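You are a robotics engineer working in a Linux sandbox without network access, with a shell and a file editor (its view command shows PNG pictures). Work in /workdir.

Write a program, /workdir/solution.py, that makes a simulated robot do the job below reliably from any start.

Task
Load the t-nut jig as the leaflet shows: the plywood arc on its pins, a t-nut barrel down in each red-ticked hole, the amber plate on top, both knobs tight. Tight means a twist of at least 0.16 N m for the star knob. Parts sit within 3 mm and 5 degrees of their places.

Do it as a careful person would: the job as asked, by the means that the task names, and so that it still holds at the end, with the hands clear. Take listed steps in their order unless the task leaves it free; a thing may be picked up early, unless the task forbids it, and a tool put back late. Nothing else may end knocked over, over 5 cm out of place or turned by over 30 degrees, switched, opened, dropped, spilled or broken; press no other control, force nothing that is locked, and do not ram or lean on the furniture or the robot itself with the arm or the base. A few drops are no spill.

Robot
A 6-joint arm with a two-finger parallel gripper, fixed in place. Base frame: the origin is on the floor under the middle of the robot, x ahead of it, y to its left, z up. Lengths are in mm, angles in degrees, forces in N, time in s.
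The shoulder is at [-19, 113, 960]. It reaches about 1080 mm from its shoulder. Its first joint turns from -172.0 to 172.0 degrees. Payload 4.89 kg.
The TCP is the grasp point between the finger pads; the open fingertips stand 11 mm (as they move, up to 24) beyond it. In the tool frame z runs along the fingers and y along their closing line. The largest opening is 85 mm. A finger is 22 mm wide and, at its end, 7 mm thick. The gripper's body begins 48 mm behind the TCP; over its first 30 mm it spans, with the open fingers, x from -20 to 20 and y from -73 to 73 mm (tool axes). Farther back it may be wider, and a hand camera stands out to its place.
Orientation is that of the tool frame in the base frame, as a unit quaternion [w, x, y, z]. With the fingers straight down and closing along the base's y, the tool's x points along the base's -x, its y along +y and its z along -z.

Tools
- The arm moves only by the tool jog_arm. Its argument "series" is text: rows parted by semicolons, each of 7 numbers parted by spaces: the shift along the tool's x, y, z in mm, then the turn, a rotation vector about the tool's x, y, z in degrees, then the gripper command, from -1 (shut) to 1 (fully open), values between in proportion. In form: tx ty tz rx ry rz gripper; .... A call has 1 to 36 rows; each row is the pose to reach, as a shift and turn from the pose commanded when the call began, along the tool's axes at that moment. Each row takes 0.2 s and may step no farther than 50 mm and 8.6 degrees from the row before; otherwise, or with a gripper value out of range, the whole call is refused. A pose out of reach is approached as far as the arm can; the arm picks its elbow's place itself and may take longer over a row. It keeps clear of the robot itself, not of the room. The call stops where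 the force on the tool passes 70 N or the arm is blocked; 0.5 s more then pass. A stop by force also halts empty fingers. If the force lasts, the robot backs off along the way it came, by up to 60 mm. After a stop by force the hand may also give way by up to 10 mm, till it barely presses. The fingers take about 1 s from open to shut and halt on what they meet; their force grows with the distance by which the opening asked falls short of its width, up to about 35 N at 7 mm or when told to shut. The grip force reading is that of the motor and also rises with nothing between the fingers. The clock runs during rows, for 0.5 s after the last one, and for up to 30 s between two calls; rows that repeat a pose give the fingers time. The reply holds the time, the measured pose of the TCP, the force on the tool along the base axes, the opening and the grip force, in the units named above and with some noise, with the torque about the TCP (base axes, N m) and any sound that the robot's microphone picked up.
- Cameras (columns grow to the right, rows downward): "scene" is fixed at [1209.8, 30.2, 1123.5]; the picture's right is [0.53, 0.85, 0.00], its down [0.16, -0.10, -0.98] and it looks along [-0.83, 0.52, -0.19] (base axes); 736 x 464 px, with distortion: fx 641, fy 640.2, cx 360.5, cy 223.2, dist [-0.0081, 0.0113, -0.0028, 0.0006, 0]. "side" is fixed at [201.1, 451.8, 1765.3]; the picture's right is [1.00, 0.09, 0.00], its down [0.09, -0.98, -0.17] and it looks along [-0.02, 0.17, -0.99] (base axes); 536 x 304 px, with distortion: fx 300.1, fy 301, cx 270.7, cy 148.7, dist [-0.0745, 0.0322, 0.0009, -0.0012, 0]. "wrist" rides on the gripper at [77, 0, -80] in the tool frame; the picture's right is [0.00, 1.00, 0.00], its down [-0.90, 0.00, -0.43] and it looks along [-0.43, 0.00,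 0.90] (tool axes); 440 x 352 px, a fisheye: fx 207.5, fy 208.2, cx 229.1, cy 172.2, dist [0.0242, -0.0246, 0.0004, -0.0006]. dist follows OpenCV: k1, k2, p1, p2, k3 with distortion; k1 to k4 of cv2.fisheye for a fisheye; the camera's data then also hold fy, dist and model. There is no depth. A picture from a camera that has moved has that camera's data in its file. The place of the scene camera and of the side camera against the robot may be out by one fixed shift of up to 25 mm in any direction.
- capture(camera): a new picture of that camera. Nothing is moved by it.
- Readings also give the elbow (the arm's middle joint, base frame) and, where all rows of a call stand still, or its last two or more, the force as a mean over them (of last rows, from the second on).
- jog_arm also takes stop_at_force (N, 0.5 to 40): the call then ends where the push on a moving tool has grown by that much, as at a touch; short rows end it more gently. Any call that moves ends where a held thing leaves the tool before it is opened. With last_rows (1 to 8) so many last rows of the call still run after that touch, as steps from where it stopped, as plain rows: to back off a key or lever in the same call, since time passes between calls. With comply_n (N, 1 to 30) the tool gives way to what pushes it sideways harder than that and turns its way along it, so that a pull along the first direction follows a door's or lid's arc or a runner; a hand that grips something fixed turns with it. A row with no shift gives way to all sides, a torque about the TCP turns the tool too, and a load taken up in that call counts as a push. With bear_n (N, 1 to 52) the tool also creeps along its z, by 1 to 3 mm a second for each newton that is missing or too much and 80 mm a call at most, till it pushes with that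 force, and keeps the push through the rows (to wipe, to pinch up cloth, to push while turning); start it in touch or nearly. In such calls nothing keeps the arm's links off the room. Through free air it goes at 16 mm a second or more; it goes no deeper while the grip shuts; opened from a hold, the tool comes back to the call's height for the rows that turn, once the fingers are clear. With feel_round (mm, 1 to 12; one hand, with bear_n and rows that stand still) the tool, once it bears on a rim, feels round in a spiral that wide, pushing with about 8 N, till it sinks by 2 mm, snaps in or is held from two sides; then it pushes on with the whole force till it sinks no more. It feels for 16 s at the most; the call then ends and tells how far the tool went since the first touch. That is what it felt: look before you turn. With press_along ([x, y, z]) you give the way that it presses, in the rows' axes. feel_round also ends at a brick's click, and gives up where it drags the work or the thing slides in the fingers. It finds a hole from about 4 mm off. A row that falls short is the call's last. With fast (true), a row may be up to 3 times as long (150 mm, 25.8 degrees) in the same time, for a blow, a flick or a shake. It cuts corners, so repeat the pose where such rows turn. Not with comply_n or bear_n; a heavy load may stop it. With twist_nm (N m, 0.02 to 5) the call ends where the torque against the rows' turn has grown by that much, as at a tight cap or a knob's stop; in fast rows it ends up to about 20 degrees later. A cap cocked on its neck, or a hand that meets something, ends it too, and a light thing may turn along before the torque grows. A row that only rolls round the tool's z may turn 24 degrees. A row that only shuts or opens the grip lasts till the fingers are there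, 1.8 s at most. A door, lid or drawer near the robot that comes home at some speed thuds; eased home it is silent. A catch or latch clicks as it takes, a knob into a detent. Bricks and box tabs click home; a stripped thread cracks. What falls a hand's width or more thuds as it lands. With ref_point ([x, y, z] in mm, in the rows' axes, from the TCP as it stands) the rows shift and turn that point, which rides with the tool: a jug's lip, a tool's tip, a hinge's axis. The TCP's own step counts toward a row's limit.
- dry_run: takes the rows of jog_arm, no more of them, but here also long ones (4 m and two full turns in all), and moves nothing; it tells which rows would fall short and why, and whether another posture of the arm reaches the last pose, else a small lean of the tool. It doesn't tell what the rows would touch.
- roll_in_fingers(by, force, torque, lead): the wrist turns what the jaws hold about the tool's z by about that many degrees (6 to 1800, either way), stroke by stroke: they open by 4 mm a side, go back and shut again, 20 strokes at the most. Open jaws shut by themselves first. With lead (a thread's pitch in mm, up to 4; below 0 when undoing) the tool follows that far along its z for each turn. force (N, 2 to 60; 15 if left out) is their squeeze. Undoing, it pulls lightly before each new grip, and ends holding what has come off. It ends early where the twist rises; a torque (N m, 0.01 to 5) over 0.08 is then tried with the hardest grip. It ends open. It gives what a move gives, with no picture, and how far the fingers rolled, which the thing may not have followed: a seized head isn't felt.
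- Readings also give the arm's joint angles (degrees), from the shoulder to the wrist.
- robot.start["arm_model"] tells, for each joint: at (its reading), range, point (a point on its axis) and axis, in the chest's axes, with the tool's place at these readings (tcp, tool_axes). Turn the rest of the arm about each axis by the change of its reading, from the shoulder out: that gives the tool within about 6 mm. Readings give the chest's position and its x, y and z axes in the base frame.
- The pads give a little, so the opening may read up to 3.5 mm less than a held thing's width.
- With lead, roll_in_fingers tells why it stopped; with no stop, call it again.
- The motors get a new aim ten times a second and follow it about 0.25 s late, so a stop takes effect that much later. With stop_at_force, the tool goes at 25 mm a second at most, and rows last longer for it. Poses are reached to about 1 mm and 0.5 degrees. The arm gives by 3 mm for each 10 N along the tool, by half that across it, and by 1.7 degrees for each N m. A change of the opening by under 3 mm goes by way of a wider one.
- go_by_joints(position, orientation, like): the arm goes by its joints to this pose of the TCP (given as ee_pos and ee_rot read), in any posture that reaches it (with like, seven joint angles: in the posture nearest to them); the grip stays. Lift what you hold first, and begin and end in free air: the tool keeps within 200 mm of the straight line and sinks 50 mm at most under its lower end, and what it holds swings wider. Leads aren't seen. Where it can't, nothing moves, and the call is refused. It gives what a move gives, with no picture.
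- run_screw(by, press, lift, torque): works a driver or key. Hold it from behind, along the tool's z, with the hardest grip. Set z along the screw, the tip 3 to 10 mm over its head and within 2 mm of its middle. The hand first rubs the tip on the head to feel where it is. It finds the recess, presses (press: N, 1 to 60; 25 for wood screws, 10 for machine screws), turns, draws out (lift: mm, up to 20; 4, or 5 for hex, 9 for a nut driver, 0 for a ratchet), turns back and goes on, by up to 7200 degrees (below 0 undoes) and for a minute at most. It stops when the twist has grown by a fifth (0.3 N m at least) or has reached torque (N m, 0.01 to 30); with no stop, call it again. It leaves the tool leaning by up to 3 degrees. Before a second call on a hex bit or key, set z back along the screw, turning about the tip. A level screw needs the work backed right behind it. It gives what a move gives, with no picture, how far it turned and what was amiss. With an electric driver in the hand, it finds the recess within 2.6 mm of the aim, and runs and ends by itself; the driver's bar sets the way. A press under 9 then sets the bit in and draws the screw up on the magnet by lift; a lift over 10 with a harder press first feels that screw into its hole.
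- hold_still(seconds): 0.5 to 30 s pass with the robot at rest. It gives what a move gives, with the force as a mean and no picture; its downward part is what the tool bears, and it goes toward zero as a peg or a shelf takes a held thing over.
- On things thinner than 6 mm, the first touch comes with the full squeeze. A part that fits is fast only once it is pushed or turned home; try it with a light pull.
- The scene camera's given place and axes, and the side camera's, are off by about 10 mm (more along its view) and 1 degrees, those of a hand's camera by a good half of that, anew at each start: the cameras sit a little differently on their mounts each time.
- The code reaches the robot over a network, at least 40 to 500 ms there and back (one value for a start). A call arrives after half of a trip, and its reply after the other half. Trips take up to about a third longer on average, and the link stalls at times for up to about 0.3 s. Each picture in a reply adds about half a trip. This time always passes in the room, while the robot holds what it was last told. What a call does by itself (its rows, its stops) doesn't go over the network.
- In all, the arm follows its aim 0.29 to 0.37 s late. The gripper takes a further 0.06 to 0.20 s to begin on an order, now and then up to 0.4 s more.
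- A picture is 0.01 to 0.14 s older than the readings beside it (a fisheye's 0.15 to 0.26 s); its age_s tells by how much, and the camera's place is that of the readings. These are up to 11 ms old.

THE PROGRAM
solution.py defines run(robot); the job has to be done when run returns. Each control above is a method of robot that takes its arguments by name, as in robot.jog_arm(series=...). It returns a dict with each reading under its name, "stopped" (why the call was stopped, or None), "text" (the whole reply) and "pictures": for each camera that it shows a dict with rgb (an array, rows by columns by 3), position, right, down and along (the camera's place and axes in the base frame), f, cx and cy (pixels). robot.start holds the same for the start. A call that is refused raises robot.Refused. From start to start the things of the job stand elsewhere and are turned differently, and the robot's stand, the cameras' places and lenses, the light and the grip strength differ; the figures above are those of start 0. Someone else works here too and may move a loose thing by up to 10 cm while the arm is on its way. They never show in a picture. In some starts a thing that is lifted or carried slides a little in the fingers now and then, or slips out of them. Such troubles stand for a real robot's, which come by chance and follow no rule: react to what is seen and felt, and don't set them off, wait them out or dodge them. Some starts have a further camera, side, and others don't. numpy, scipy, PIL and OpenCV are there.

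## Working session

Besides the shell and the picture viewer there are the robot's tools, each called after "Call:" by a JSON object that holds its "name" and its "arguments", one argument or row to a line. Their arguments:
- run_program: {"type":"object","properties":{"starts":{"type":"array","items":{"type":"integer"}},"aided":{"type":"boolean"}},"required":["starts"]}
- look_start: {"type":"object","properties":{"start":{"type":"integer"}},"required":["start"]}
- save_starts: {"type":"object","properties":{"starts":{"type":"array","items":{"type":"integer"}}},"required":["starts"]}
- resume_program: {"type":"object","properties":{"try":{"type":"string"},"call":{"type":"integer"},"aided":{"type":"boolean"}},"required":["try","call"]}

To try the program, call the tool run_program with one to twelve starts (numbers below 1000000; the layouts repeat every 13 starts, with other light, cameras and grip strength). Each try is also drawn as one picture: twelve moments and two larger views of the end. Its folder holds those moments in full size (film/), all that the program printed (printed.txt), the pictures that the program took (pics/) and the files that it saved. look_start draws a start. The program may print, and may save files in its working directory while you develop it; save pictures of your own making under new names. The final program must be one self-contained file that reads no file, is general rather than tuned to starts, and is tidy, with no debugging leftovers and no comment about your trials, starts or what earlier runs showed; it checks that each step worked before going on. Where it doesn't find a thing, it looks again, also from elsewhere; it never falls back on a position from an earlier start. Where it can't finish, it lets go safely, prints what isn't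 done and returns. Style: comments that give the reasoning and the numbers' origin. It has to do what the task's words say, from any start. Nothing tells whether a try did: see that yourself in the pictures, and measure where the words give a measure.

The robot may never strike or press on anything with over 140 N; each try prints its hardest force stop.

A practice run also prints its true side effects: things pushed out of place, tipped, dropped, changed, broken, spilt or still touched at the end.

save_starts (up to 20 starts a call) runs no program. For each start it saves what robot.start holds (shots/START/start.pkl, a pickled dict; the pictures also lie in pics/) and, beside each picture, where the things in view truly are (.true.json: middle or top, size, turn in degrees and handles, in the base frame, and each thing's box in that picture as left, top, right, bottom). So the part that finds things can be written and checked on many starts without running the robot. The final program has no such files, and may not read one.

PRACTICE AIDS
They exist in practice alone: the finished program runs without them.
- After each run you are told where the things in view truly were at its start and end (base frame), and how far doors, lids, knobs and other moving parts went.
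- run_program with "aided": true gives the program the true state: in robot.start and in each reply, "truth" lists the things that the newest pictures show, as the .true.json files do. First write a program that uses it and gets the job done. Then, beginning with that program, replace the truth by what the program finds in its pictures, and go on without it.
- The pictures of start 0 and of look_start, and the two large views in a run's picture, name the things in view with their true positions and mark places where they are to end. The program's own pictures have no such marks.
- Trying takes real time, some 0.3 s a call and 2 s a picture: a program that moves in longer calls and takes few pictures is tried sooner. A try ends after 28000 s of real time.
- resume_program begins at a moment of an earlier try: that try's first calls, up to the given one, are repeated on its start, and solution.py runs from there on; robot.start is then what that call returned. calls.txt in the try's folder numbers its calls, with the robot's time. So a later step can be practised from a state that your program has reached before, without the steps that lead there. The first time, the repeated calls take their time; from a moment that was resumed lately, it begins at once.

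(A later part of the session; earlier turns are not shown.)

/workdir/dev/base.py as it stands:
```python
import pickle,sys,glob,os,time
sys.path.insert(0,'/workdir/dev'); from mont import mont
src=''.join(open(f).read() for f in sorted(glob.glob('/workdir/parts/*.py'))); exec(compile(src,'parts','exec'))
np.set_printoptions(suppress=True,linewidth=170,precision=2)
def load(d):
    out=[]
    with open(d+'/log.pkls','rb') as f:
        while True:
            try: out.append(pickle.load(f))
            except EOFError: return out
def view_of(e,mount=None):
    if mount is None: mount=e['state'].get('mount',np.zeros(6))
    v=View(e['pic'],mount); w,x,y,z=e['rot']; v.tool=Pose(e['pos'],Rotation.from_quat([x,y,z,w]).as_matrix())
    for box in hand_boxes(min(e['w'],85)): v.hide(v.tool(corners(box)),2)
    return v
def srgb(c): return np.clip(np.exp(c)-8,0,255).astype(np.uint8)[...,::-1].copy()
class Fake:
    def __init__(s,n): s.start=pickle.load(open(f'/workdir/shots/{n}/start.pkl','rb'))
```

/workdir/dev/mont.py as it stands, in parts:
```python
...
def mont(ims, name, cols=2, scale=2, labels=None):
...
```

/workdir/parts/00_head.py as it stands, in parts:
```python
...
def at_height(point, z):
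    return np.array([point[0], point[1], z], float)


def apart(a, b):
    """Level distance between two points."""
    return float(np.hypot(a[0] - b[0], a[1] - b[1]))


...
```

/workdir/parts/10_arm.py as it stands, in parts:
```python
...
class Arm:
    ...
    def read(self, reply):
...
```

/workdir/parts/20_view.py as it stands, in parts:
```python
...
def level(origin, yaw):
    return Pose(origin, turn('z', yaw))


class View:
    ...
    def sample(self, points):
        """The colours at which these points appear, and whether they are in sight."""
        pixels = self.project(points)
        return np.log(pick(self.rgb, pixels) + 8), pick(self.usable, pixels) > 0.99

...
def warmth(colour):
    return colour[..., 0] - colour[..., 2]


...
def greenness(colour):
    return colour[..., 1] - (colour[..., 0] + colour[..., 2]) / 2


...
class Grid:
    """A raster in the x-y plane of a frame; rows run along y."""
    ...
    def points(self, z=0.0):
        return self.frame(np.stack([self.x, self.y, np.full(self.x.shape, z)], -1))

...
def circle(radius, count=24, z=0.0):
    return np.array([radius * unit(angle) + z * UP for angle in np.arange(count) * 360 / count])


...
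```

Call:
{"name": "run_program", "arguments": {
  "starts": [14,15,16,17,18,19,20,21,22,23,24,25],
  "aided": true
}}

```text
start 14: the program ran to its end; ended at 152 s after 131 calls; force stops 0; side effects: none; picture: runs/012_start14/film.png
truly, at the start (base frame, mm): drilled plywood arc middle [481.0, 458.0, 747.0], turned -40.0 degrees; long t-nut middle [680.0, 585.0, 748.0], turned -34.0 degrees; long t-nut middle [423.0, 564.0, 748.0], turned 107.0 degrees; long t-nut middle [512.0, 505.0, 748.0], turned 95.0 degrees; long t-nut middle [471.0, 422.0, 747.0], turned -76.0 degrees; long t-nut middle [517.0, 335.0, 748.0], turned 84.0 degrees; long t-nut middle [467.0, 546.0, 748.0], turned 170.0 degrees; amber pressure plate middle [737.0, 196.0, 745.0], turned -30.0 degrees; star knob middle [950.0, 244.0, 753.0], turned 24.0 degrees; star knob middle [961.0, 345.0, 753.0], turned -137.0 degrees; black spacer middle [948.0, 57.0, 765.0], turned -45.0 degrees
truly, at the end (base frame, mm): drilled plywood arc middle [481.0, 458.0, 747.0], turned -40.0 degrees; long t-nut middle [680.0, 585.0, 748.0], turned -34.0 degrees; long t-nut middle [423.0, 564.0, 748.0], turned 107.0 degrees; long t-nut middle [512.0, 505.0, 748.0], turned 95.0 degrees; long t-nut middle [471.0, 422.0, 747.0], turned -76.0 degrees; long t-nut middle [517.0, 335.0, 748.0], turned 84.0 degrees; long t-nut middle [467.0, 546.0, 748.0], turned 170.0 degrees; amber pressure plate middle [737.0, 196.0, 745.0], turned -30.0 degrees; star knob middle [950.0, 244.0, 753.0], turned 24.0 degrees; star knob middle [961.0, 345.0, 753.0], turned -137.0 degrees; purple pen blank middle [1050.0, 159.0, 784.0], turned -45.0 degrees; middle bushing middle [1016.0, 125.0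, 770.0], turned -45.0 degrees; left peg board middle [999.0, 108.0, 760.0], turned -45.0 degrees; end bushing middle [982.0, 91.0, 767.0], turned -45.0 degrees; black spacer middle [948.0, 57.0, 765.0], turned -45.0 degrees; leaflet middle [1292.0, 189.0, 873.0], turned -45.0 degrees
jig [714.69 431.27 739.76] -45.0 [ -3.54  -3.19 -12.66  -0.37   0.2    0.08]
real 193.2784445285797

start 15: the program ran to its end; ended at 189 s after 132 calls; force stops 0; side effects: none; picture: runs/012_start15/film.png
truly, at the start (base frame, mm): drilled plywood arc middle [128.0, 680.0, 747.0], turned 1.0 degrees; long t-nut middle [341.0, 636.0, 748.0], turned -61.0 degrees; long t-nut middle [15.0, 844.0, 748.0], turned -176.0 degrees; long t-nut middle [180.0, 578.0, 748.0], turned -98.0 degrees; long t-nut middle [316.0, 564.0, 748.0], turned 176.0 degrees; long t-nut middle [247.0, 886.0, 748.0], turned 160.0 degrees; long t-nut middle [352.0, 720.0, 748.0], turned 42.0 degrees; amber pressure plate middle [562.0, 628.0, 745.0], turned 4.0 degrees; star knob middle [571.0, 843.0, 753.0], turned -9.0 degrees; star knob middle [615.0, 771.0, 753.0], turned 103.0 degrees
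truly, at the end (base frame, mm): drilled plywood arc middle [128.0, 680.0, 747.0], turned 1.0 degrees; long t-nut middle [341.0, 636.0, 748.0], turned -61.0 degrees; long t-nut middle [15.0, 844.0, 748.0], turned -176.0 degrees; long t-nut middle [180.0, 578.0, 748.0], turned -98.0 degrees; long t-nut middle [316.0, 564.0, 748.0], turned 176.0 degrees; long t-nut middle [247.0, 886.0, 748.0], turned 160.0 degrees; long t-nut middle [352.0, 720.0, 748.0], turned 42.0 degrees; amber pressure plate middle [562.0, 628.0, 745.0], turned 4.0 degrees; star knob middle [571.0, 843.0, 753.0], turned -9.0 degrees; star knob middle [615.0, 771.0, 753.0], turned 103.0 degrees; middle bushing middle [780.0, 807.0, 770.0], turned 0.0 degrees; purple pen blank middle [780.0, 855.0, 784.0], turned 0.0 degrees; end bushing middle [780.0, 759.0, 767.0], turned 0.0 degrees; left peg board middle [780.0, 783.0, 760.0], turned 0.0 degrees; black spacer middle [780.0, 711.0, 765.0], turned 0.0 degrees; leaflet middle [436.0, 1056.0, 873.0], turned -3.0 degrees
jig [349.95 810.81 739.36] -0.06 [ -0.19   1.73 -21.05  -0.26  -0.06   0.23]
real 216.26321268081665

start 16: the program ran to its end; ended at 183 s after 131 calls; force stops 0; side effects: none; picture: runs/012_start16/film.png
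truly, at the start (base frame, mm): drilled plywood arc middle [648.0, 226.0, 747.0], turned -95.0 degrees; long t-nut middle [724.0, 225.0, 748.0], turned -151.0 degrees; long t-nut middle [576.0, 162.0, 748.0], turned -12.0 degrees; long t-nut middle [982.0, 316.0, 748.0], turned 12.0 degrees; long t-nut middle [598.0, 75.0, 748.0], turned -39.0 degrees; long t-nut middle [836.0, 385.0, 748.0], turned 14.0 degrees; long t-nut middle [682.0, 140.0, 748.0], turned -37.0 degrees; amber pressure plate middle [687.0, -155.0, 745.0], turned -66.0 degrees; star knob middle [888.0, -185.0, 753.0], turned -1.0 degrees; star knob middle [830.0, -237.0, 753.0], turned 140.0 degrees
truly, at the end (base frame, mm): drilled plywood arc middle [648.0, 226.0, 747.0], turned -95.0 degrees; long t-nut middle [724.0, 225.0, 748.0], turned -151.0 degrees; long t-nut middle [576.0, 162.0, 748.0], turned -12.0 degrees; long t-nut middle [982.0, 316.0, 748.0], turned 12.0 degrees; long t-nut middle [598.0, 75.0, 748.0], turned -39.0 degrees; long t-nut middle [836.0, 385.0, 748.0], turned 14.0 degrees; long t-nut middle [682.0, 140.0, 748.0], turned -37.0 degrees; amber pressure plate middle [687.0, -155.0, 745.0], turned -66.0 degrees; star knob middle [888.0, -185.0, 753.0], turned -1.0 degrees; star knob middle [830.0, -237.0, 753.0], turned 140.0 degrees; purple pen blank middle [855.0, -380.0, 784.0], turned -90.0 degrees; middle bushing middle [807.0, -380.0, 770.0], turned -90.0 degrees; left peg board middle [783.0, -380.0, 760.0], turned -90.0 degrees; end bushing middle [759.0, -380.0, 767.0], turned -90.0 degrees; black spacer middle [711.0, -380.0, 765.0], turned -90.0 degrees; leaflet middle [1047.0, -530.0, 873.0], turned -90.0 degrees
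jig [810.94  50.2  740.  ] -90.03 [ 3.39 -2.51 -1.43  0.04 -0.08 -0.18]
real 203.08297777175903

start 17: the program ran to its end; ended at 196 s after 131 calls; force stops 0; side effects: none; picture: runs/012_start17/film.png
truly, at the start (base frame, mm): drilled plywood arc middle [645.0, -332.0, 747.0], turned -139.0 degrees; long t-nut middle [730.0, -448.0, 747.0], turned -97.0 degrees; long t-nut middle [600.0, -248.0, 748.0], turned 156.0 degrees; long t-nut middle [479.0, -361.0, 748.0], turned -30.0 degrees; long t-nut middle [851.0, -287.0, 748.0], turned -77.0 degrees; long t-nut middle [801.0, -274.0, 748.0], turned 117.0 degrees; long t-nut middle [707.0, -541.0, 748.0], turned 29.0 degrees; amber pressure plate middle [344.0, -593.0, 745.0], turned -163.0 degrees; star knob middle [475.0, -736.0, 753.0], turned 144.0 degrees; star knob middle [386.0, -779.0, 753.0], turned -13.0 degrees; black spacer middle [234.0, -771.0, 765.0], turned -135.0 degrees; end bushing middle [268.0, -805.0, 767.0], turned -135.0 degrees; middle bushing middle [302.0, -839.0, 770.0], turned -135.0 degrees; left peg board middle [285.0, -822.0, 760.0], turned -135.0 degrees; purple pen blank middle [336.0, -873.0, 784.0], turned -135.0 degrees
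truly, at the end (base frame, mm): drilled plywood arc middle [645.0, -332.0, 747.0], turned -139.0 degrees; long t-nut middle [730.0, -448.0, 747.0], turned -97.0 degrees; long t-nut middle [600.0, -248.0, 748.0], turned 156.0 degrees; long t-nut middle [479.0, -361.0, 748.0], turned -30.0 degrees; long t-nut middle [851.0, -287.0, 748.0], turned -77.0 degrees; long t-nut middle [801.0, -274.0, 748.0], turned 117.0 degrees; long t-nut middle [707.0, -541.0, 748.0], turned 29.0 degrees; amber pressure plate middle [344.0, -593.0, 745.0], turned -163.0 degrees; star knob middle [475.0, -736.0, 753.0], turned 144.0 degrees; star knob middle [386.0, -779.0, 753.0], turned -13.0 degrees; purple pen blank middle [336.0, -873.0, 784.0], turned -135.0 degrees; middle bushing middle [302.0, -839.0, 770.0], turned -135.0 degrees; end bushing middle [268.0, -805.0, 767.0], turned -135.0 degrees; left peg board middle [285.0, -822.0, 760.0], turned -135.0 degrees; black spacer middle [234.0, -771.0, 765.0], turned -135.0 degrees; leaflet middle [366.0, -1115.0, 873.0], turned -135.0 degrees
jig [ 608.74 -537.95  739.91] -135.07 [-2.    2.81  5.96 -1.18  0.48 -0.13]
real 209.53518414497375

start 18: the program ran to its end; ended at 145 s after 132 calls; force stops 0; side effects: none; picture: runs/012_start18/film.png
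truly, at the start (base frame, mm): drilled plywood arc middle [598.0, -584.0, 747.0], turned 169.0 degrees; long t-nut middle [506.0, -683.0, 748.0], turned 164.0 degrees; long t-nut middle [574.0, -531.0, 748.0], turned 167.0 degrees; long t-nut middle [721.0, -688.0, 748.0], turned 95.0 degrees; long t-nut middle [554.0, -708.0, 748.0], turned 106.0 degrees; long t-nut middle [687.0, -638.0, 748.0], turned 162.0 degrees; long t-nut middle [418.0, -574.0, 748.0], turned 34.0 degrees; amber pressure plate middle [189.0, -593.0, 745.0], turned 1.0 degrees; star knob middle [79.0, -785.0, 753.0], turned -13.0 degrees; star knob middle [378.0, -653.0, 753.0], turned -146.0 degrees; purple pen blank middle [-30.0, -805.0, 784.0], turned 180.0 degrees; middle bushing middle [-30.0, -757.0, 770.0], turned 180.0 degrees; end bushing middle [-30.0, -709.0, 767.0], turned 180.0 degrees; yellow pen blank middle [-330.0, -805.0, 780.0], turned 180.0 degrees; left peg board middle [-30.0, -733.0, 760.0], turned 180.0 degrees; black spacer middle [-30.0, -661.0, 765.0], turned 180.0 degrees
truly, at the end (base frame, mm): drilled plywood arc middle [598.0, -584.0, 747.0], turned 169.0 degrees; long t-nut middle [506.0, -683.0, 748.0], turned 164.0 degrees; long t-nut middle [574.0, -531.0, 748.0], turned 167.0 degrees; long t-nut middle [721.0, -688.0, 748.0], turned 95.0 degrees; long t-nut middle [554.0, -708.0, 748.0], turned 106.0 degrees; long t-nut middle [687.0, -638.0, 748.0], turned 162.0 degrees; long t-nut middle [418.0, -574.0, 748.0], turned 34.0 degrees; amber pressure plate middle [189.0, -593.0, 745.0], turned 1.0 degrees; star knob middle [79.0, -785.0, 753.0], turned -13.0 degrees; star knob middle [378.0, -653.0, 753.0], turned -146.0 degrees; purple pen blank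 middle [-30.0, -805.0, 784.0], turned 180.0 degrees; middle bushing middle [-30.0, -757.0, 770.0], turned 180.0 degrees; left peg board middle [-30.0, -733.0, 760.0], turned 180.0 degrees; end bushing middle [-30.0, -709.0, 767.0], turned 180.0 degrees; black spacer middle [-30.0, -661.0, 765.0], turned 180.0 degrees; leaflet middle [268.0, -996.0, 873.0], turned 178.0 degrees
jig [ 399.73 -760.89  739.98] 179.95 [ 6.    0.71  5.88 -0.4  -0.37  0.02]
real 185.94096899032593

start 19: the program ran to its end; ended at 147 s after 131 calls; force stops 0; side effects: none; picture: runs/012_start19/film.png
truly, at the start (base frame, mm): drilled plywood arc middle [232.0, 613.0, 747.0], turned 2.0 degrees; long t-nut middle [340.0, 525.0, 748.0], turned 139.0 degrees; long t-nut middle [315.0, 850.0, 748.0], turned -44.0 degrees; long t-nut middle [15.0, 716.0, 748.0], turned -146.0 degrees; long t-nut middle [454.0, 657.0, 748.0], turned 161.0 degrees; long t-nut middle [137.0, 664.0, 748.0], turned 176.0 degrees; long t-nut middle [219.0, 556.0, 748.0], turned 17.0 degrees; amber pressure plate middle [555.0, 590.0, 745.0], turned 1.0 degrees; star knob middle [549.0, 789.0, 753.0], turned -81.0 degrees; star knob middle [454.0, 870.0, 753.0], turned -95.0 degrees
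truly, at the end (base frame, mm): drilled plywood arc middle [232.0, 613.0, 747.0], turned 2.0 degrees; long t-nut middle [340.0, 525.0, 748.0], turned 139.0 degrees; long t-nut middle [315.0, 850.0, 748.0], turned -44.0 degrees; long t-nut middle [15.0, 716.0, 748.0], turned -146.0 degrees; long t-nut middle [454.0, 657.0, 748.0], turned 161.0 degrees; long t-nut middle [137.0, 664.0, 748.0], turned 176.0 degrees; long t-nut middle [219.0, 556.0, 748.0], turned 17.0 degrees; amber pressure plate middle [555.0, 590.0, 745.0], turned 1.0 degrees; star knob middle [549.0, 789.0, 753.0], turned -81.0 degrees; star knob middle [454.0, 870.0, 753.0], turned -95.0 degrees; black spacer middle [780.0, 661.0, 765.0], turned 0.0 degrees; end bushing middle [780.0, 709.0, 767.0], turned 0.0 degrees; left peg board middle [780.0, 733.0, 760.0], turned 0.0 degrees; middle bushing middle [780.0, 757.0, 770.0], turned 0.0 degrees; purple pen blank middle [780.0, 805.0, 784.0], turned 0.0 degrees; leaflet middle [930.0, 997.0, 873.0], turned 0.0 degrees
jig [349.61 760.47 739.71] 0.01 [ 4.64  0.29  3.93  0.04  0.11 -0.21]
real 185.38515210151672

start 20: the program ran to its end; ended at 144 s after 132 calls; force stops 0; side effects: none; picture: runs/012_start20/film.png
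truly, at the start (base frame, mm): drilled plywood arc middle [128.0, 599.0, 747.0], turned -13.0 degrees; long t-nut middle [-88.0, 884.0, 748.0], turned 17.0 degrees; long t-nut middle [134.0, 846.0, 748.0], turned -88.0 degrees; long t-nut middle [-142.0, 699.0, 748.0], turned 132.0 degrees; long t-nut middle [213.0, 874.0, 748.0], turned 40.0 degrees; long t-nut middle [97.0, 666.0, 748.0], turned -140.0 degrees; long t-nut middle [345.0, 687.0, 748.0], turned -137.0 degrees; amber pressure plate middle [451.0, 648.0, 745.0], turned 179.0 degrees; star knob middle [439.0, 838.0, 753.0], turned -29.0 degrees; star knob middle [502.0, 770.0, 753.0], turned 122.0 degrees
truly, at the end (base frame, mm): drilled plywood arc middle [128.0, 599.0, 747.0], turned -13.0 degrees; long t-nut middle [-88.0, 884.0, 748.0], turned 17.0 degrees; long t-nut middle [134.0, 846.0, 748.0], turned -88.0 degrees; long t-nut middle [-142.0, 699.0, 748.0], turned 132.0 degrees; long t-nut middle [213.0, 874.0, 748.0], turned 40.0 degrees; long t-nut middle [97.0, 666.0, 748.0], turned -140.0 degrees; long t-nut middle [345.0, 687.0, 748.0], turned -137.0 degrees; amber pressure plate middle [451.0, 648.0, 745.0], turned 179.0 degrees; star knob middle [439.0, 838.0, 753.0], turned -29.0 degrees; star knob middle [502.0, 770.0, 753.0], turned 122.0 degrees; purple pen blank middle [630.0, 805.0, 784.0], turned 0.0 degrees; middle bushing middle [630.0, 757.0, 770.0], turned 0.0 degrees; left peg board middle [630.0, 733.0, 760.0], turned 0.0 degrees; end bushing middle [630.0, 709.0, 767.0], turned 0.0 degrees; black spacer middle [630.0, 661.0, 765.0], turned 0.0 degrees; leaflet middle [780.0, 997.0, 873.0], turned 0.0 degrees
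jig [200.5  760.71 739.69] -0.04 [-7.37  2.07  2.18  0.14  0.22 -0.39]
real 192.75652289390564

start 21: the program ran to its end; ended at 153 s after 131 calls; force stops 0; side effects: none; picture: runs/012_start21/film.png
truly, at the start (base frame, mm): drilled plywood arc middle [423.0, 357.0, 747.0], turned -48.0 degrees; long t-nut middle [588.0, 612.0, 748.0], turned -115.0 degrees; long t-nut middle [470.0, 577.0, 748.0], turned -59.0 degrees; long t-nut middle [457.0, 206.0, 748.0], turned -82.0 degrees; long t-nut middle [549.0, 204.0, 748.0], turned 171.0 degrees; long t-nut middle [436.0, 459.0, 748.0], turned 100.0 degrees; long t-nut middle [418.0, 564.0, 748.0], turned 147.0 degrees; amber pressure plate middle [750.0, 84.0, 745.0], turned 162.0 degrees; star knob middle [874.0, 236.0, 753.0], turned -56.0 degrees; star knob middle [830.0, 307.0, 753.0], turned 126.0 degrees; t-nut board middle [532.0, 511.0, 749.0], turned -45.0 degrees
truly, at the end (base frame, mm): drilled plywood arc middle [423.0, 357.0, 747.0], turned -48.0 degrees; long t-nut middle [588.0, 612.0, 748.0], turned -115.0 degrees; long t-nut middle [470.0, 577.0, 748.0], turned -59.0 degrees; long t-nut middle [457.0, 206.0, 748.0], turned -82.0 degrees; long t-nut middle [549.0, 204.0, 748.0], turned 171.0 degrees; long t-nut middle [436.0, 459.0, 748.0], turned 100.0 degrees; long t-nut middle [418.0, 564.0, 748.0], turned 147.0 degrees; amber pressure plate middle [750.0, 84.0, 745.0], turned 162.0 degrees; star knob middle [874.0, 236.0, 753.0], turned -56.0 degrees; star knob middle [830.0, 307.0, 753.0], turned 126.0 degrees; end bushing middle [947.0, -15.0, 767.0], turned -45.0 degrees; black spacer middle [913.0, -49.0, 765.0], turned -45.0 degrees; middle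 bushing middle [981.0, 19.0, 770.0], turned -45.0 degrees; left peg board middle [964.0, 2.0, 760.0], turned -45.0 degrees; purple pen blank middle [1015.0, 53.0, 784.0], turned -45.0 degrees; leaflet middle [1256.0, 83.0, 873.0], turned -45.0 degrees
jig [679.61 326.66 740.03] -44.98 [-9.11  3.6  10.33  0.1   0.41 -0.92]
real 198.0408103466034

start 22: the program ran to its end; ended at 163 s after 132 calls; force stops 0; side effects: none; picture: runs/012_start22/film.png
truly, at the start (base frame, mm): drilled plywood arc middle [43.0, 593.0, 747.0], turned 180.0 degrees; long t-nut middle [275.0, 503.0, 748.0], turned 129.0 degrees; long t-nut middle [201.0, 816.0, 748.0], turned -135.0 degrees; long t-nut middle [138.0, 680.0, 748.0], turned -10.0 degrees; long t-nut middle [190.0, 549.0, 748.0], turned -78.0 degrees; long t-nut middle [133.0, 510.0, 748.0], turned -20.0 degrees; long t-nut middle [152.0, 765.0, 747.0], turned 66.0 degrees; amber pressure plate middle [505.0, 541.0, 745.0], turned -10.0 degrees; star knob middle [496.0, 752.0, 753.0], turned -155.0 degrees; star knob middle [471.0, 631.0, 753.0], turned 23.0 degrees
truly, at the end (base frame, mm): drilled plywood arc middle [43.0, 593.0, 747.0], turned 180.0 degrees; long t-nut middle [275.0, 503.0, 748.0], turned 129.0 degrees; long t-nut middle [201.0, 816.0, 748.0], turned -135.0 degrees; long t-nut middle [138.0, 680.0, 748.0], turned -10.0 degrees; long t-nut middle [190.0, 549.0, 748.0], turned -78.0 degrees; long t-nut middle [133.0, 510.0, 748.0], turned -20.0 degrees; long t-nut middle [152.0, 765.0, 747.0], turned 66.0 degrees; amber pressure plate middle [505.0, 541.0, 745.0], turned -10.0 degrees; star knob middle [496.0, 752.0, 753.0], turned -155.0 degrees; star knob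 middle [471.0, 631.0, 753.0], turned 23.0 degrees; black spacer middle [730.0, 611.0, 765.0], turned 0.0 degrees; end bushing middle [730.0, 659.0, 767.0], turned 0.0 degrees; left peg board middle [730.0, 683.0, 760.0], turned 0.0 degrees; middle bushing middle [730.0, 707.0, 770.0], turned 0.0 degrees; purple pen blank middle [730.0, 755.0, 784.0], turned 0.0 degrees; leaflet middle [880.0, 947.0, 873.0], turned 0.0 degrees
jig [300.26 711.26 740.04] -0.0 [  4.48  -3.62 -10.08   0.08   0.48   0.37]
real 196.26659154891968

start 23: the program ran to its end; ended at 169 s after 132 calls; force stops 0; side effects: none; picture: runs/012_start23/film.png
truly, at the start (base frame, mm): drilled plywood arc middle [86.0, 615.0, 747.0], turned -7.0 degrees; long t-nut middle [-89.0, 832.0, 748.0], turned -169.0 degrees; long t-nut middle [57.0, 887.0, 748.0], turned 151.0 degrees; long t-nut middle [241.0, 857.0, 748.0], turned 109.0 degrees; long t-nut middle [310.0, 626.0, 747.0], turned 163.0 degrees; long t-nut middle [-85.0, 790.0, 748.0], turned -175.0 degrees; long t-nut middle [102.0, 842.0, 748.0], turned 101.0 degrees; amber pressure plate middle [440.0, 597.0, 745.0], turned 5.0 degrees; star knob middle [566.0, 812.0, 753.0], turned -100.0 degrees; star knob middle [499.0, 730.0, 753.0], turned 162.0 degrees
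truly, at the end (base frame, mm): drilled plywood arc middle [86.0, 615.0, 747.0], turned -7.0 degrees; long t-nut middle [-89.0, 832.0, 748.0], turned -169.0 degrees; long t-nut middle [57.0, 887.0, 748.0], turned 151.0 degrees; long t-nut middle [241.0, 857.0, 748.0], turned 109.0 degrees; long t-nut middle [310.0, 626.0, 747.0], turned 163.0 degrees; long t-nut middle [-85.0, 790.0, 748.0], turned -175.0 degrees; long t-nut middle [102.0, 842.0, 748.0], turned 101.0 degrees; amber pressure plate middle [440.0, 597.0, 745.0], turned 5.0 degrees; star knob middle [566.0, 812.0, 753.0], turned -100.0 degrees; star knob middle [499.0, 730.0, 753.0], turned 162.0 degrees; purple pen blank middle [680.0, 805.0, 784.0], turned 0.0 degrees; middle bushing middle [680.0, 757.0, 770.0], turned 0.0 degrees; left peg board middle [680.0, 733.0, 760.0], turned 0.0 degrees; end bushing middle [680.0, 709.0, 767.0], turned 0.0 degrees; black spacer middle [680.0, 661.0, 765.0], turned 0.0 degrees; leaflet middle [830.0, 997.0, 873.0], turned 0.0 degrees
jig [250.34 760.91 739.83] -0.04 [ 4.75  0.11  7.43 -0.31 -0.1   0.29]
real 198.24326610565186

start 24: the program ran to its end; ended at 178 s after 132 calls; force stops 0; side effects: none; picture: runs/012_start24/film.png
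truly, at the start (base frame, mm): drilled plywood arc middle [373.0, 450.0, 747.0], turned -84.0 degrees; long t-nut middle [493.0, 344.0, 748.0], turned 24.0 degrees; long t-nut middle [822.0, 413.0, 748.0], turned 81.0 degrees; long t-nut middle [641.0, 577.0, 748.0], turned 135.0 degrees; long t-nut middle [496.0, 441.0, 748.0], turned 7.0 degrees; long t-nut middle [547.0, 307.0, 748.0], turned 59.0 degrees; long t-nut middle [425.0, 599.0, 748.0], turned 93.0 degrees; amber pressure plate middle [681.0, 260.0, 745.0], turned -41.0 degrees; star knob middle [844.0, 217.0, 753.0], turned 127.0 degrees; star knob middle [930.0, 276.0, 753.0], turned -178.0 degrees
truly, at the end (base frame, mm): drilled plywood arc middle [373.0, 450.0, 747.0], turned -84.0 degrees; long t-nut middle [493.0, 344.0, 748.0], turned 24.0 degrees; long t-nut middle [822.0, 413.0, 748.0], turned 81.0 degrees; long t-nut middle [641.0, 577.0, 748.0], turned 135.0 degrees; long t-nut middle [496.0, 441.0, 748.0], turned 7.0 degrees; long t-nut middle [547.0, 307.0, 748.0], turned 59.0 degrees; long t-nut middle [425.0, 599.0, 748.0], turned 93.0 degrees; amber pressure plate middle [681.0, 260.0, 745.0], turned -41.0 degrees; star knob middle [844.0, 217.0, 753.0], turned 127.0 degrees; star knob middle [930.0, 276.0, 753.0], turned -178.0 degrees; purple pen blank middle [1015.0, 124.0, 784.0], turned -45.0 degrees; middle bushing middle [981.0, 90.0, 770.0], turned -45.0 degrees; left peg board middle [964.0, 73.0, 760.0], turned -45.0 degrees; end bushing middle [947.0, 56.0, 767.0], turned -45.0 degrees; black spacer middle [913.0, 22.0, 765.0], turned -45.0 degrees; leaflet middle [852.0, 570.0, 873.0], turned -45.0 degrees
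jig [680.04 396.37 739.88] -45.02 [ 0.54  3.58  1.3  -0.3   0.14 -0.49]
real 197.42068076133728

start 25: the program ran to its end; ended at 151 s after 131 calls; force stops 0; side effects: none; picture: runs/012_start25/film.png
truly, at the start (base frame, mm): drilled plywood arc middle [190.0, 614.0, 747.0], turned 0.0 degrees; long t-nut middle [201.0, 674.0, 748.0], turned -15.0 degrees; long t-nut middle [253.0, 537.0, 748.0], turned -5.0 degrees; long t-nut middle [276.0, 843.0, 748.0], turned -44.0 degrees; long t-nut middle [187.0, 818.0, 748.0], turned 175.0 degrees; long t-nut middle [15.0, 890.0, 748.0], turned 141.0 degrees; long t-nut middle [72.0, 917.0, 748.0], turned 117.0 degrees; amber pressure plate middle [467.0, 612.0, 745.0], turned -170.0 degrees; star knob middle [622.0, 787.0, 753.0], turned -54.0 degrees; star knob middle [570.0, 716.0, 753.0], turned -117.0 degrees
truly, at the end (base frame, mm): drilled plywood arc middle [190.0, 614.0, 747.0], turned 0.0 degrees; long t-nut middle [201.0, 674.0, 748.0], turned -15.0 degrees; long t-nut middle [253.0, 537.0, 748.0], turned -5.0 degrees; long t-nut middle [276.0, 843.0, 748.0], turned -44.0 degrees; long t-nut middle [187.0, 818.0, 748.0], turned 175.0 degrees; long t-nut middle [15.0, 890.0, 748.0], turned 141.0 degrees; long t-nut middle [72.0, 917.0, 748.0], turned 117.0 degrees; amber pressure plate middle [467.0, 612.0, 745.0], turned -170.0 degrees; star knob middle [622.0, 787.0, 753.0], turned -54.0 degrees; star knob middle [570.0, 716.0, 753.0], turned -117.0 degrees; purple pen blank middle [780.0, 805.0, 784.0], turned 0.0 degrees; middle bushing middle [780.0, 757.0, 770.0], turned 0.0 degrees; left peg board middle [780.0, 733.0, 760.0], turned 0.0 degrees; end bushing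 middle [780.0, 709.0, 767.0], turned 0.0 degrees; black spacer middle [780.0, 661.0, 765.0], turned 0.0 degrees; leaflet middle [364.0, 1006.0, 873.0], turned 9.0 degrees
jig [350.24 760.78 739.78] -0.08 [ 3.37  0.77 -1.75 -0.42  0.55 -0.1 ]
real 189.94712901115417
```

```bash
cd /workdir
cat > dev/s1.py <<'E'
exec(open('/workdir/dev/base.py').read())
ims=[]
for d in sys.argv[1:]:
    L=load(d); st=L[-1]['state']; jig=level(*st['jig'])
    V=[view_of(e,st['mount']) for e in L if e['tag'] in('survey',)]
    g=Grid(jig,(-440,560),(-330,260),1.6); P=g.points(10)
    C=[];W=[]
    for v in V:
        c,s=v.sample(P); d=P-v.camera.origin; dist=np.linalg.norm(d,axis=-1); C.append(c); W.append(s*(-d[...,2]/dist**2*300)**6)
    C=np.array(C);W=np.array(W)
    ims.append(srgb((C*W[...,None]).sum(0)/(W.sum(0)[...,None]+1e-12))[::-1])
mont(ims,'v/m.png',3,1,[d[-7:] for d in sys.argv[1:]])
E
python3 dev/s1.py runs/012_start*
cat > dev/s2.py <<'E'
exec(open('/workdir/dev/base.py').read())
ims=[];lab=[]
for d in sorted(glob.glob('runs/011*')+glob.glob('runs/012*')):
    L=load(d); st=L[-1]['state']; jig=level(*st['jig'])
    for e in L:
        if e['tag'].startswith('long'):
            c=np.array(e['tag'].split()[-2:],float)
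            t=[t for t in e['truth'] if apart(t['centre'],c)<2]
            if not t or t[0]['tilt']<10: continue
            v=view_of(e); g=Grid(level(at_height(c,740),jig.yaw),(-25,25),(-25,25),0.25)
            col,s=v.sample(g.points(8)); ims.append(srgb(col)[::-1]); lab.append('%s %d'%(d[-2:],t[0]['tilt']))
mont(ims,'v/n.png',9,1,lab)
E
python3 dev/s2.py
```

```text
(no output)
```

View /workdir/v/m.png

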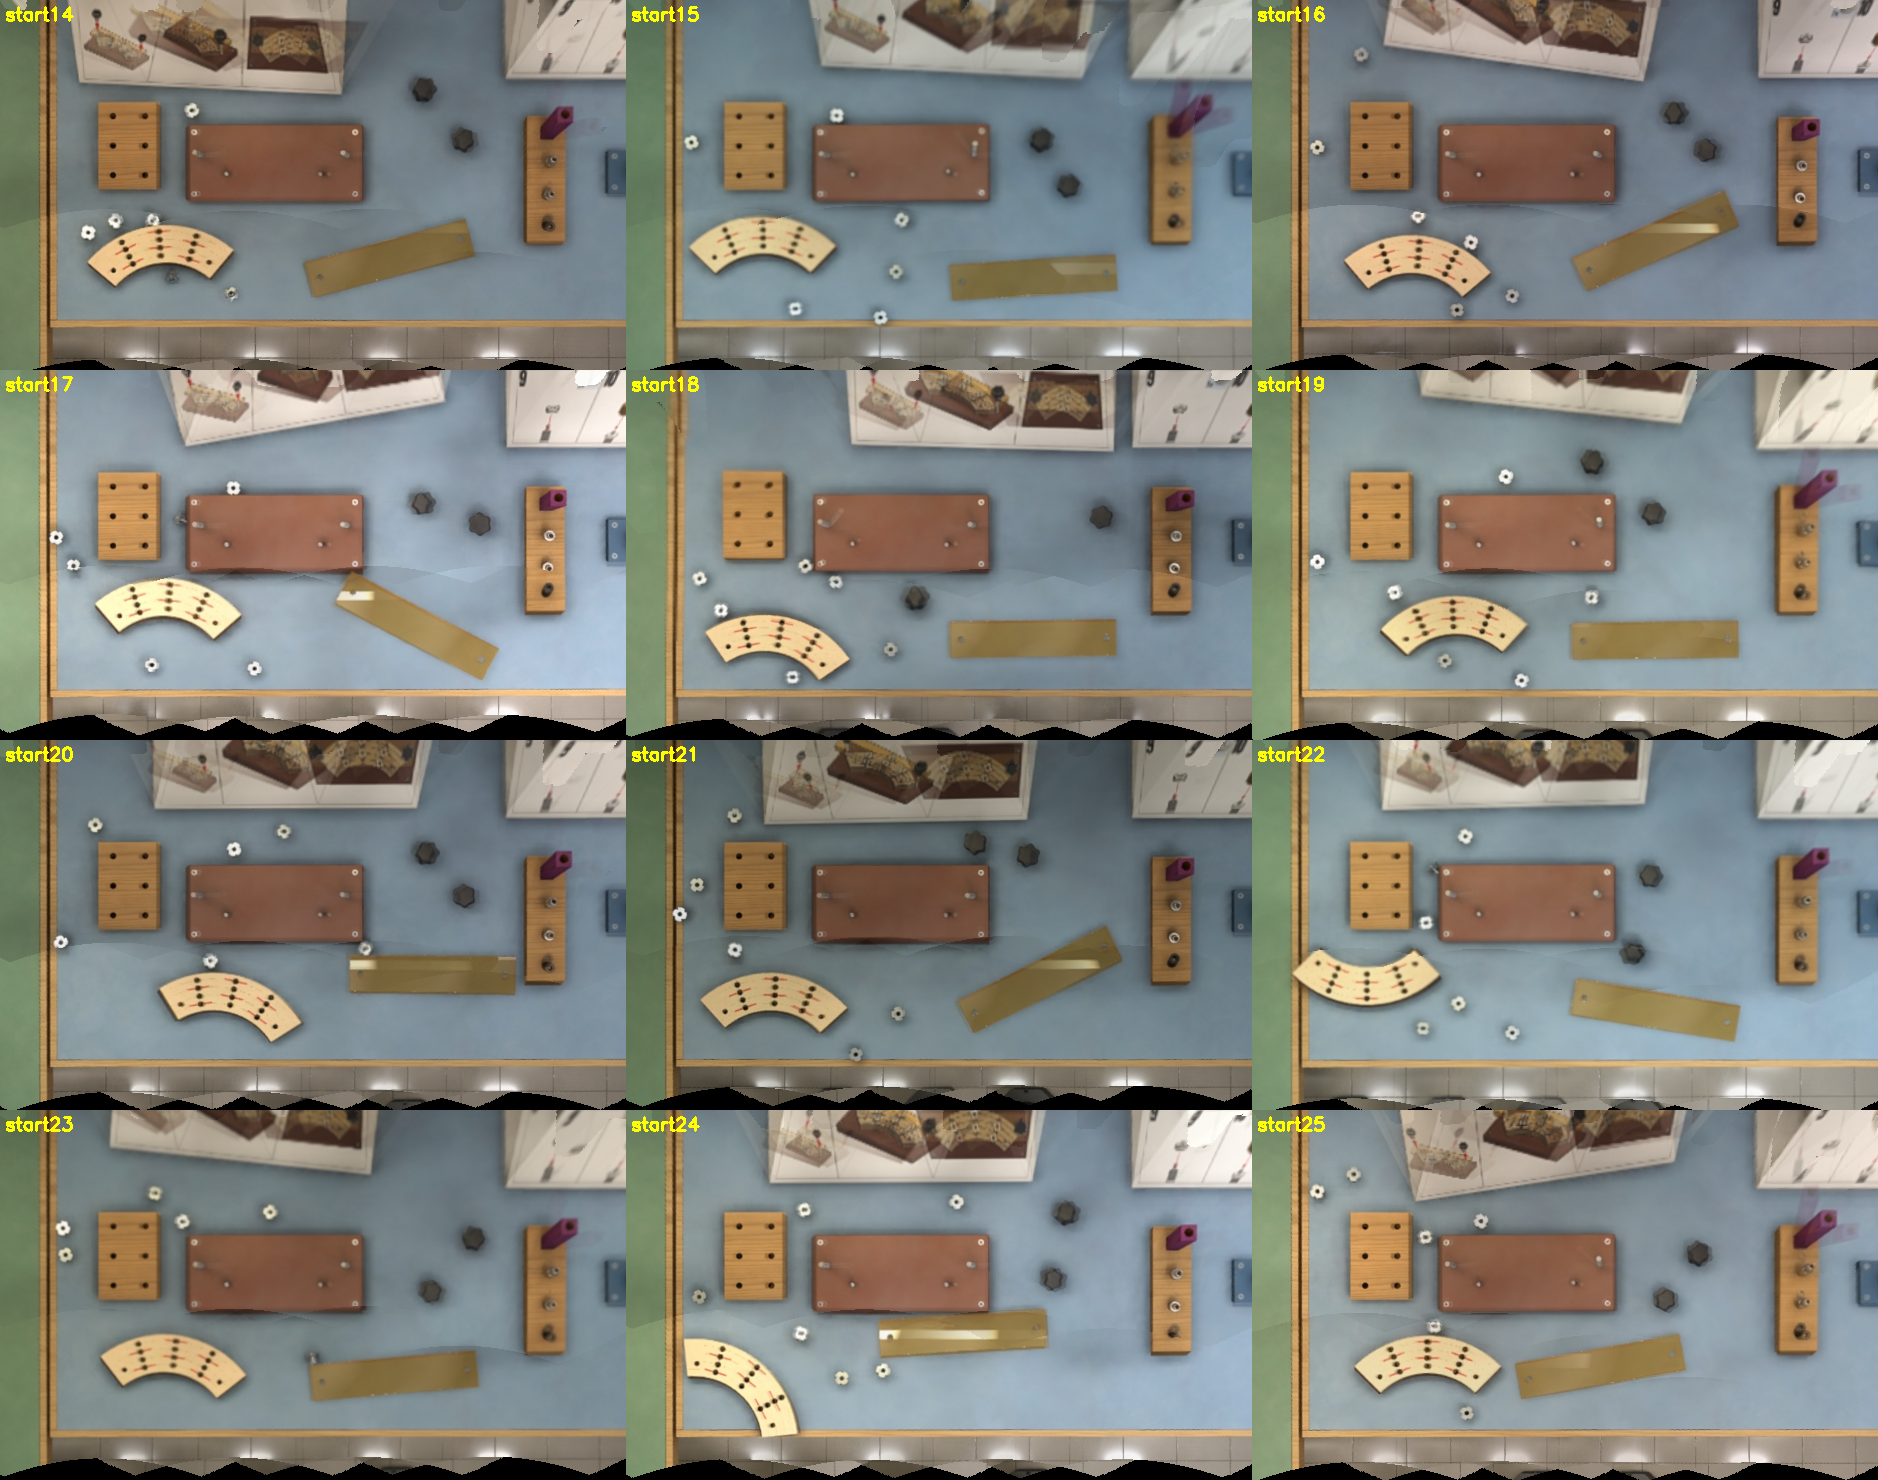

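View /workdir/v/n.png

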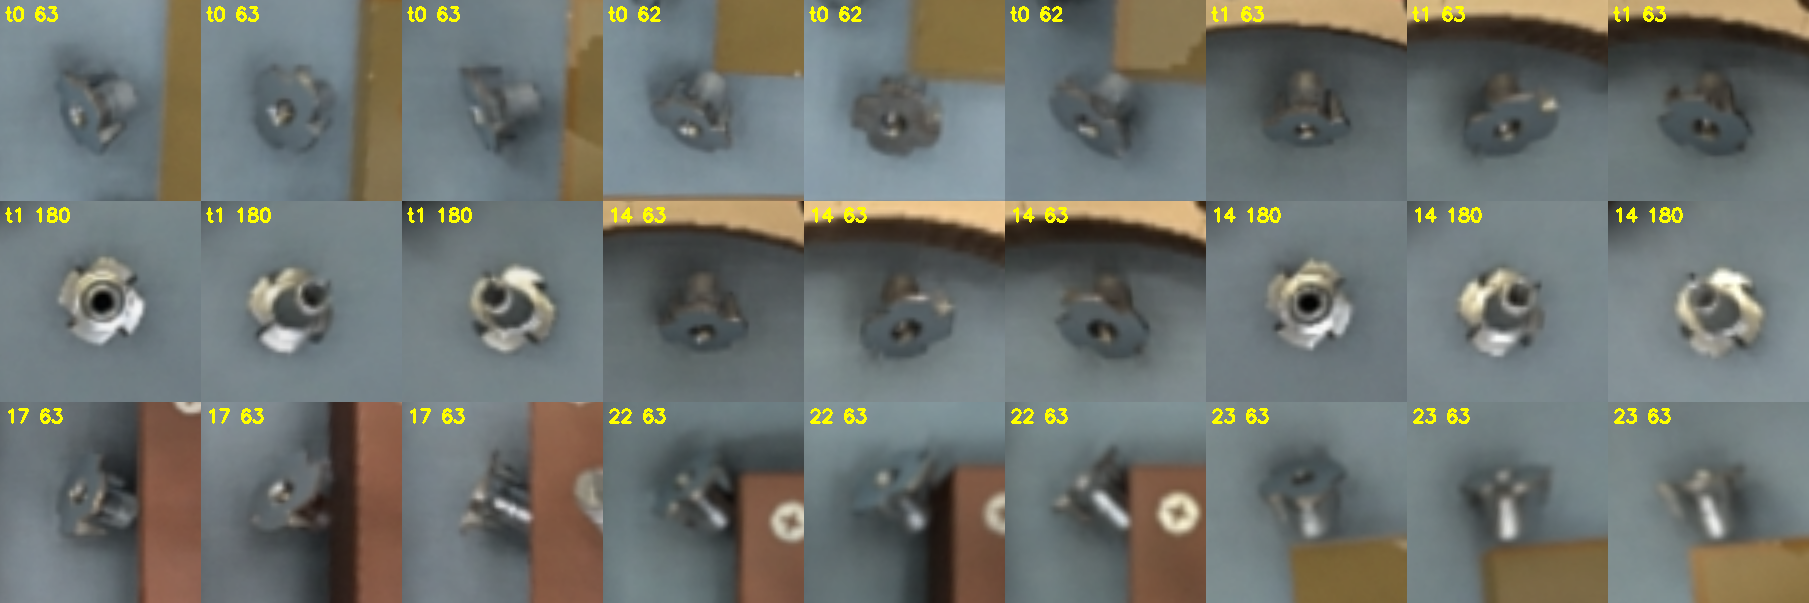

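```bash
cd /workdir; cat > dev/s3.py <<'E'
exec(open('/workdir/dev/base.py').read())
for d in sorted(glob.glob('runs/011*')+glob.glob('runs/012*')):
    L=load(d); st=L[-1]['state']; jig=level(*st['jig'])
    V=[view_of(e,st['mount']) for e in L if e['tag'] in('survey',)]
    T={tuple(t['centre']):t for e in L for t in e['truth']}.values()
    def at(P):
        c=np.concatenate([c[s] for c,s in (v.sample(P) for v in V if apart(v.camera.origin,P.mean(0))<260)] or [np.zeros((1,3))]); return np.stack([warmth(c),greenness(c),c.mean(1)],1)
    B=at(jig(np.array([[x,y,0] for x in np.arange(-120,120,10) for y in (-75,-85,80)]))); b=np.median(B,0)
    out='%s bench %s sd %s'%(d[-7:],b,(np.percentile(B,84,0)-np.percentile(B,16,0))/2)
    f=lambda P:np.median(at(P),0)-b
    out+=' base %s board %s'%(f(jig(circle(30,z=18))),f(jig(circle(15,z=18)+[-235,0,0])))
    for n,r,z in (('arc',15,7),('amber',15,5),('knob',10,13),('long',7,7)):
        t=[t for t in T if n in t['name'] and t['tilt']==0][0]; out+=' %s %s'%(n,f(circle(r,z=z)+t['centre']))
    out+=' leaf2 %s'%f(jig(circle(10,z=20)+[470,180,0]))
    print(out.replace('  ',' '))
E
python3 dev/s3.py
```

```text
_start0 bench [-0.17 0.03 4.93] sd [0.02 0.01 0.09] base [ 0.75 -0.09 -0.33] board [ 0.94 0.08 -0.07] arc [0.55 0.04 0.4 ] amber [ 0.79 0.13 -0.24] knob [ 0.2 -0.03 -0.84] long [ 0.21 -0.  0.28] leaf2 [ 0.17 -0.03 -4.93]
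_start1 bench [-0.11 0.03 4.72] sd [0.19 0.03 0.13] base [ 0.77 -0.1 -0.32] board [ 0.95 0.08 -0.06] arc [0.58 0.05 0.41] amber [ 0.71 0.11 -0.1 ] knob [ 0.11 -0.03 -4.72] long [0.18 0.  0.47] leaf2 [ 0.11 -0.03 -4.72]
start14 bench [-0.1  0.03 4.85] sd [0.03 0.01 0.08] base [ 0.78 -0.09 -0.37] board [ 0.96 0.07 -0.07] arc [0.6 0.04 0.34] amber [ 0.78 0.14 -0.29] knob [ 0.24 -0.02 -0.73] long [0.2 0.01 0.46] leaf2 [ 0.1 -0.03 -4.85]
start15 bench [-0.21 0.04 4.86] sd [0.08 0.01 0.12] base [ 0.75 -0.09 -0.29] board [ 0.94 0.08 -0.03] arc [0.59 0.05 0.32] amber [ 0.77 0.13 -0.19] knob [ 0.24 -0.01 -0.76] long [0.23 0.01 0.38] leaf2 [ 0.21 -0.04 -4.86]
start16 bench [-0.15 0.01 4.83] sd [0.03 0.01 0.1 ] base [ 0.78 -0.09 -0.33] board [0.96 0.08 0.02] arc [0.6 0.04 0.41] amber [ 0.73 0.11 -0.12] knob [ 0.32 -0.  -0.54] long [0.22 0.  0.7 ] leaf2 [ 0.23 -0.02 0.43]
start17 bench [-0.13 0.01 5.1 ] sd [0.14 0.01 0.11] base [ 0.77 -0.09 -0.31] board [ 0.91 0.09 -0.06] arc [0.43 0.08 0.35] amber [ 0.68 0.11 -0.13] knob [ 0.26 -0.01 -0.56] long [ 0.16 -0.  0.41] leaf2 [ 0.22 -0.01 0.35]
start18 bench [-0.14 0.03 4.9 ] sd [0.08 0.01 0.1 ] base [ 0.84 -0.09 -0.32] board [0.95 0.09 0.02] arc [0.56 0.04 0.44] amber [ 0.69 0.1 -0.07] knob [ 0.21 -0.03 -0.78] long [ 0.18 -0.01 0.44] leaf2 [ 0.22 -0.02 0.34]
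start19 bench [-0.11 0.04 4.93] sd [0.03 0.01 0.11] base [ 0.73 -0.1 -0.24] board [0.93 0.08 0.03] arc [0.54 0.06 0.34] amber [ 0.74 0.12 -0.12] knob [ 0.28 -0.01 -0.54] long [ 0.12 -0.03 0.59] leaf2 [ 0.11 -0.04 -4.93]
start20 bench [-0.15 0.03 4.81] sd [0.04 0.01 0.11] base [ 0.74 -0.09 -0.25] board [ 0.94 0.07 -0.03] arc [0.59 0.04 0.37] amber [ 0.79 0.13 -0.24] knob [ 0.28 -0.02 -0.62] long [0.27 0.02 0.54] leaf2 [ 0.15 -0.03 -4.81]
start21 bench [-0.14 0.05 4.69] sd [0.03 0.01 0.12] base [ 0.84 -0.1 -0.32] board [ 0.97 0.08 -0.06] arc [0.61 0.04 0.44] amber [ 0.72 0.1 -0.08] knob [ 0.34 -0.  -0.5 ] long [0.27 0.01 0.42] leaf2 [ 0.24 -0.03 0.39]
start22 bench [-0.17 0.04 5.04] sd [0.02 0.01 0.08] base [ 0.77 -0.09 -0.35] board [ 0.93 0.09 -0.09] arc [0.56 0.05 0.26] amber [ 0.7  0.11 -0.11] knob [ 0.32 0.  -0.6 ] long [ 0.16 -0.01 0.24] leaf2 [ 0.17 -0.04 -5.04]
start23 bench [-0.09 0.04 4.81] sd [0.13 0.03 0.09] base [ 0.75 -0.09 -0.31] board [ 0.94 0.08 -0.04] arc [0.58 0.04 0.39] amber [ 0.71 0.1 -0.09] knob [ 0.21 -0.03 -0.71] long [ 0.15 -0.02 0.73] leaf2 [ 0.09 -0.04 -4.81]
start24 bench [0.13 0.03 4.98] sd [0.4 0.07 0.14] base [ 0.55 -0.09 -0.25] board [ 0.68 0.08 -0.07] arc [0.26 0.05 0.36] amber [ 0.54 0.13 -0.18] knob [-0.04 -0.02 -0.57] long [0.01 0.02 0.33] leaf2 [-0.07 -0.03 0.51]
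start25 bench [-0.1  0.02 4.95] sd [0.03 0.01 0.11] base [ 0.72 -0.08 -0.32] board [0.92 0.08 0.02] arc [0.47 0.05 0.35] amber [ 0.77 0.14 -0.17] knob [ 0.22 -0.02 -0.72] long [ 0.18 -0.02 0.5 ] leaf2 [ 0.1 -0.02 -4.95]
```

```bash
cd /workdir; cat > dev/s4.py <<'E'
exec(open('/workdir/dev/base.py').read())
ims=[]
for d in sys.argv[1:]:
    L=load(d); st=L[-1]['state']; jig=level(*st['jig'])
    V=[view_of(e,st['mount']) for e in L if e['tag'] in('survey',)]
    g=Grid(jig,(-440,640),(-330,330),1.8); P=g.points(10)
    C=[];W=[]
    for v in V:
        c,s=v.sample(P); dd=P-v.camera.origin; dist=np.linalg.norm(dd,axis=-1); C.append(c); W.append(s*(-dd[...,2]/dist**2*300)**4)
    C=np.array(C);W=np.array(W)
    M=(C*W[...,None]).sum(0)/(W.sum(0)[...,None]+1e-12)
    mid=(np.abs(g.x)<330)&(g.y>-250)&(g.y<100)
    b=np.percentile(warmth(M)[mid],35); print(d,b,[round(float(np.percentile(warmth(c)[mid&(w>0.1)],35)),2) for c,w in zip(C,W)])
    ims.append(cv2.applyColorMap(np.clip((warmth(M)-b+0.1)/0.8*255,0,255).astype(np.uint8),cv2.COLORMAP_TURBO)[::-1])
mont(ims,'v/m.png',3,1,[d[-7:] for d in sys.argv[1:]])
E
python3 dev/s4.py runs/012_start{14,15,16,17,19,21,22,24,25}
```

```text
runs/012_start14 -0.10763426748462006 [-0.09, -0.06, -0.07, -0.1, -0.13, -0.14, -0.14, -0.14]
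runs/012_start15 -0.2075119270118865 [-0.19, -0.17, -0.16, -0.2, -0.23, -0.24, -0.24, -0.24]
runs/012_start16 -0.14641183727025747 [-0.12, -0.1, -0.11, -0.14, -0.17, -0.17, -0.18, -0.18]
runs/012_start17 -0.14059063303511166 [-0.12, -0.06, -0.09, -0.14, -0.15, -0.16, -0.17, -0.16]
runs/012_start19 -0.12311222712817042 [-0.1, -0.08, -0.08, -0.12, -0.14, -0.15, -0.15, -0.15]
runs/012_start21 -0.1387381768066299 [-0.12, -0.07, -0.09, -0.13, -0.16, -0.16, -0.17, -0.16]
runs/012_start22 -0.1706274864655511 [-0.15, -0.12, -0.13, -0.16, -0.19, -0.2, -0.21, -0.21]
runs/012_start24 -0.13967967069157092 [-0.11, -0.07, -0.07, -0.11, -0.17, -0.17, -0.18, -0.18]
runs/012_start25 -0.09781736671358669 [-0.07, -0.05, -0.06, -0.08, -0.12, -0.12, -0.13, -0.13]
```

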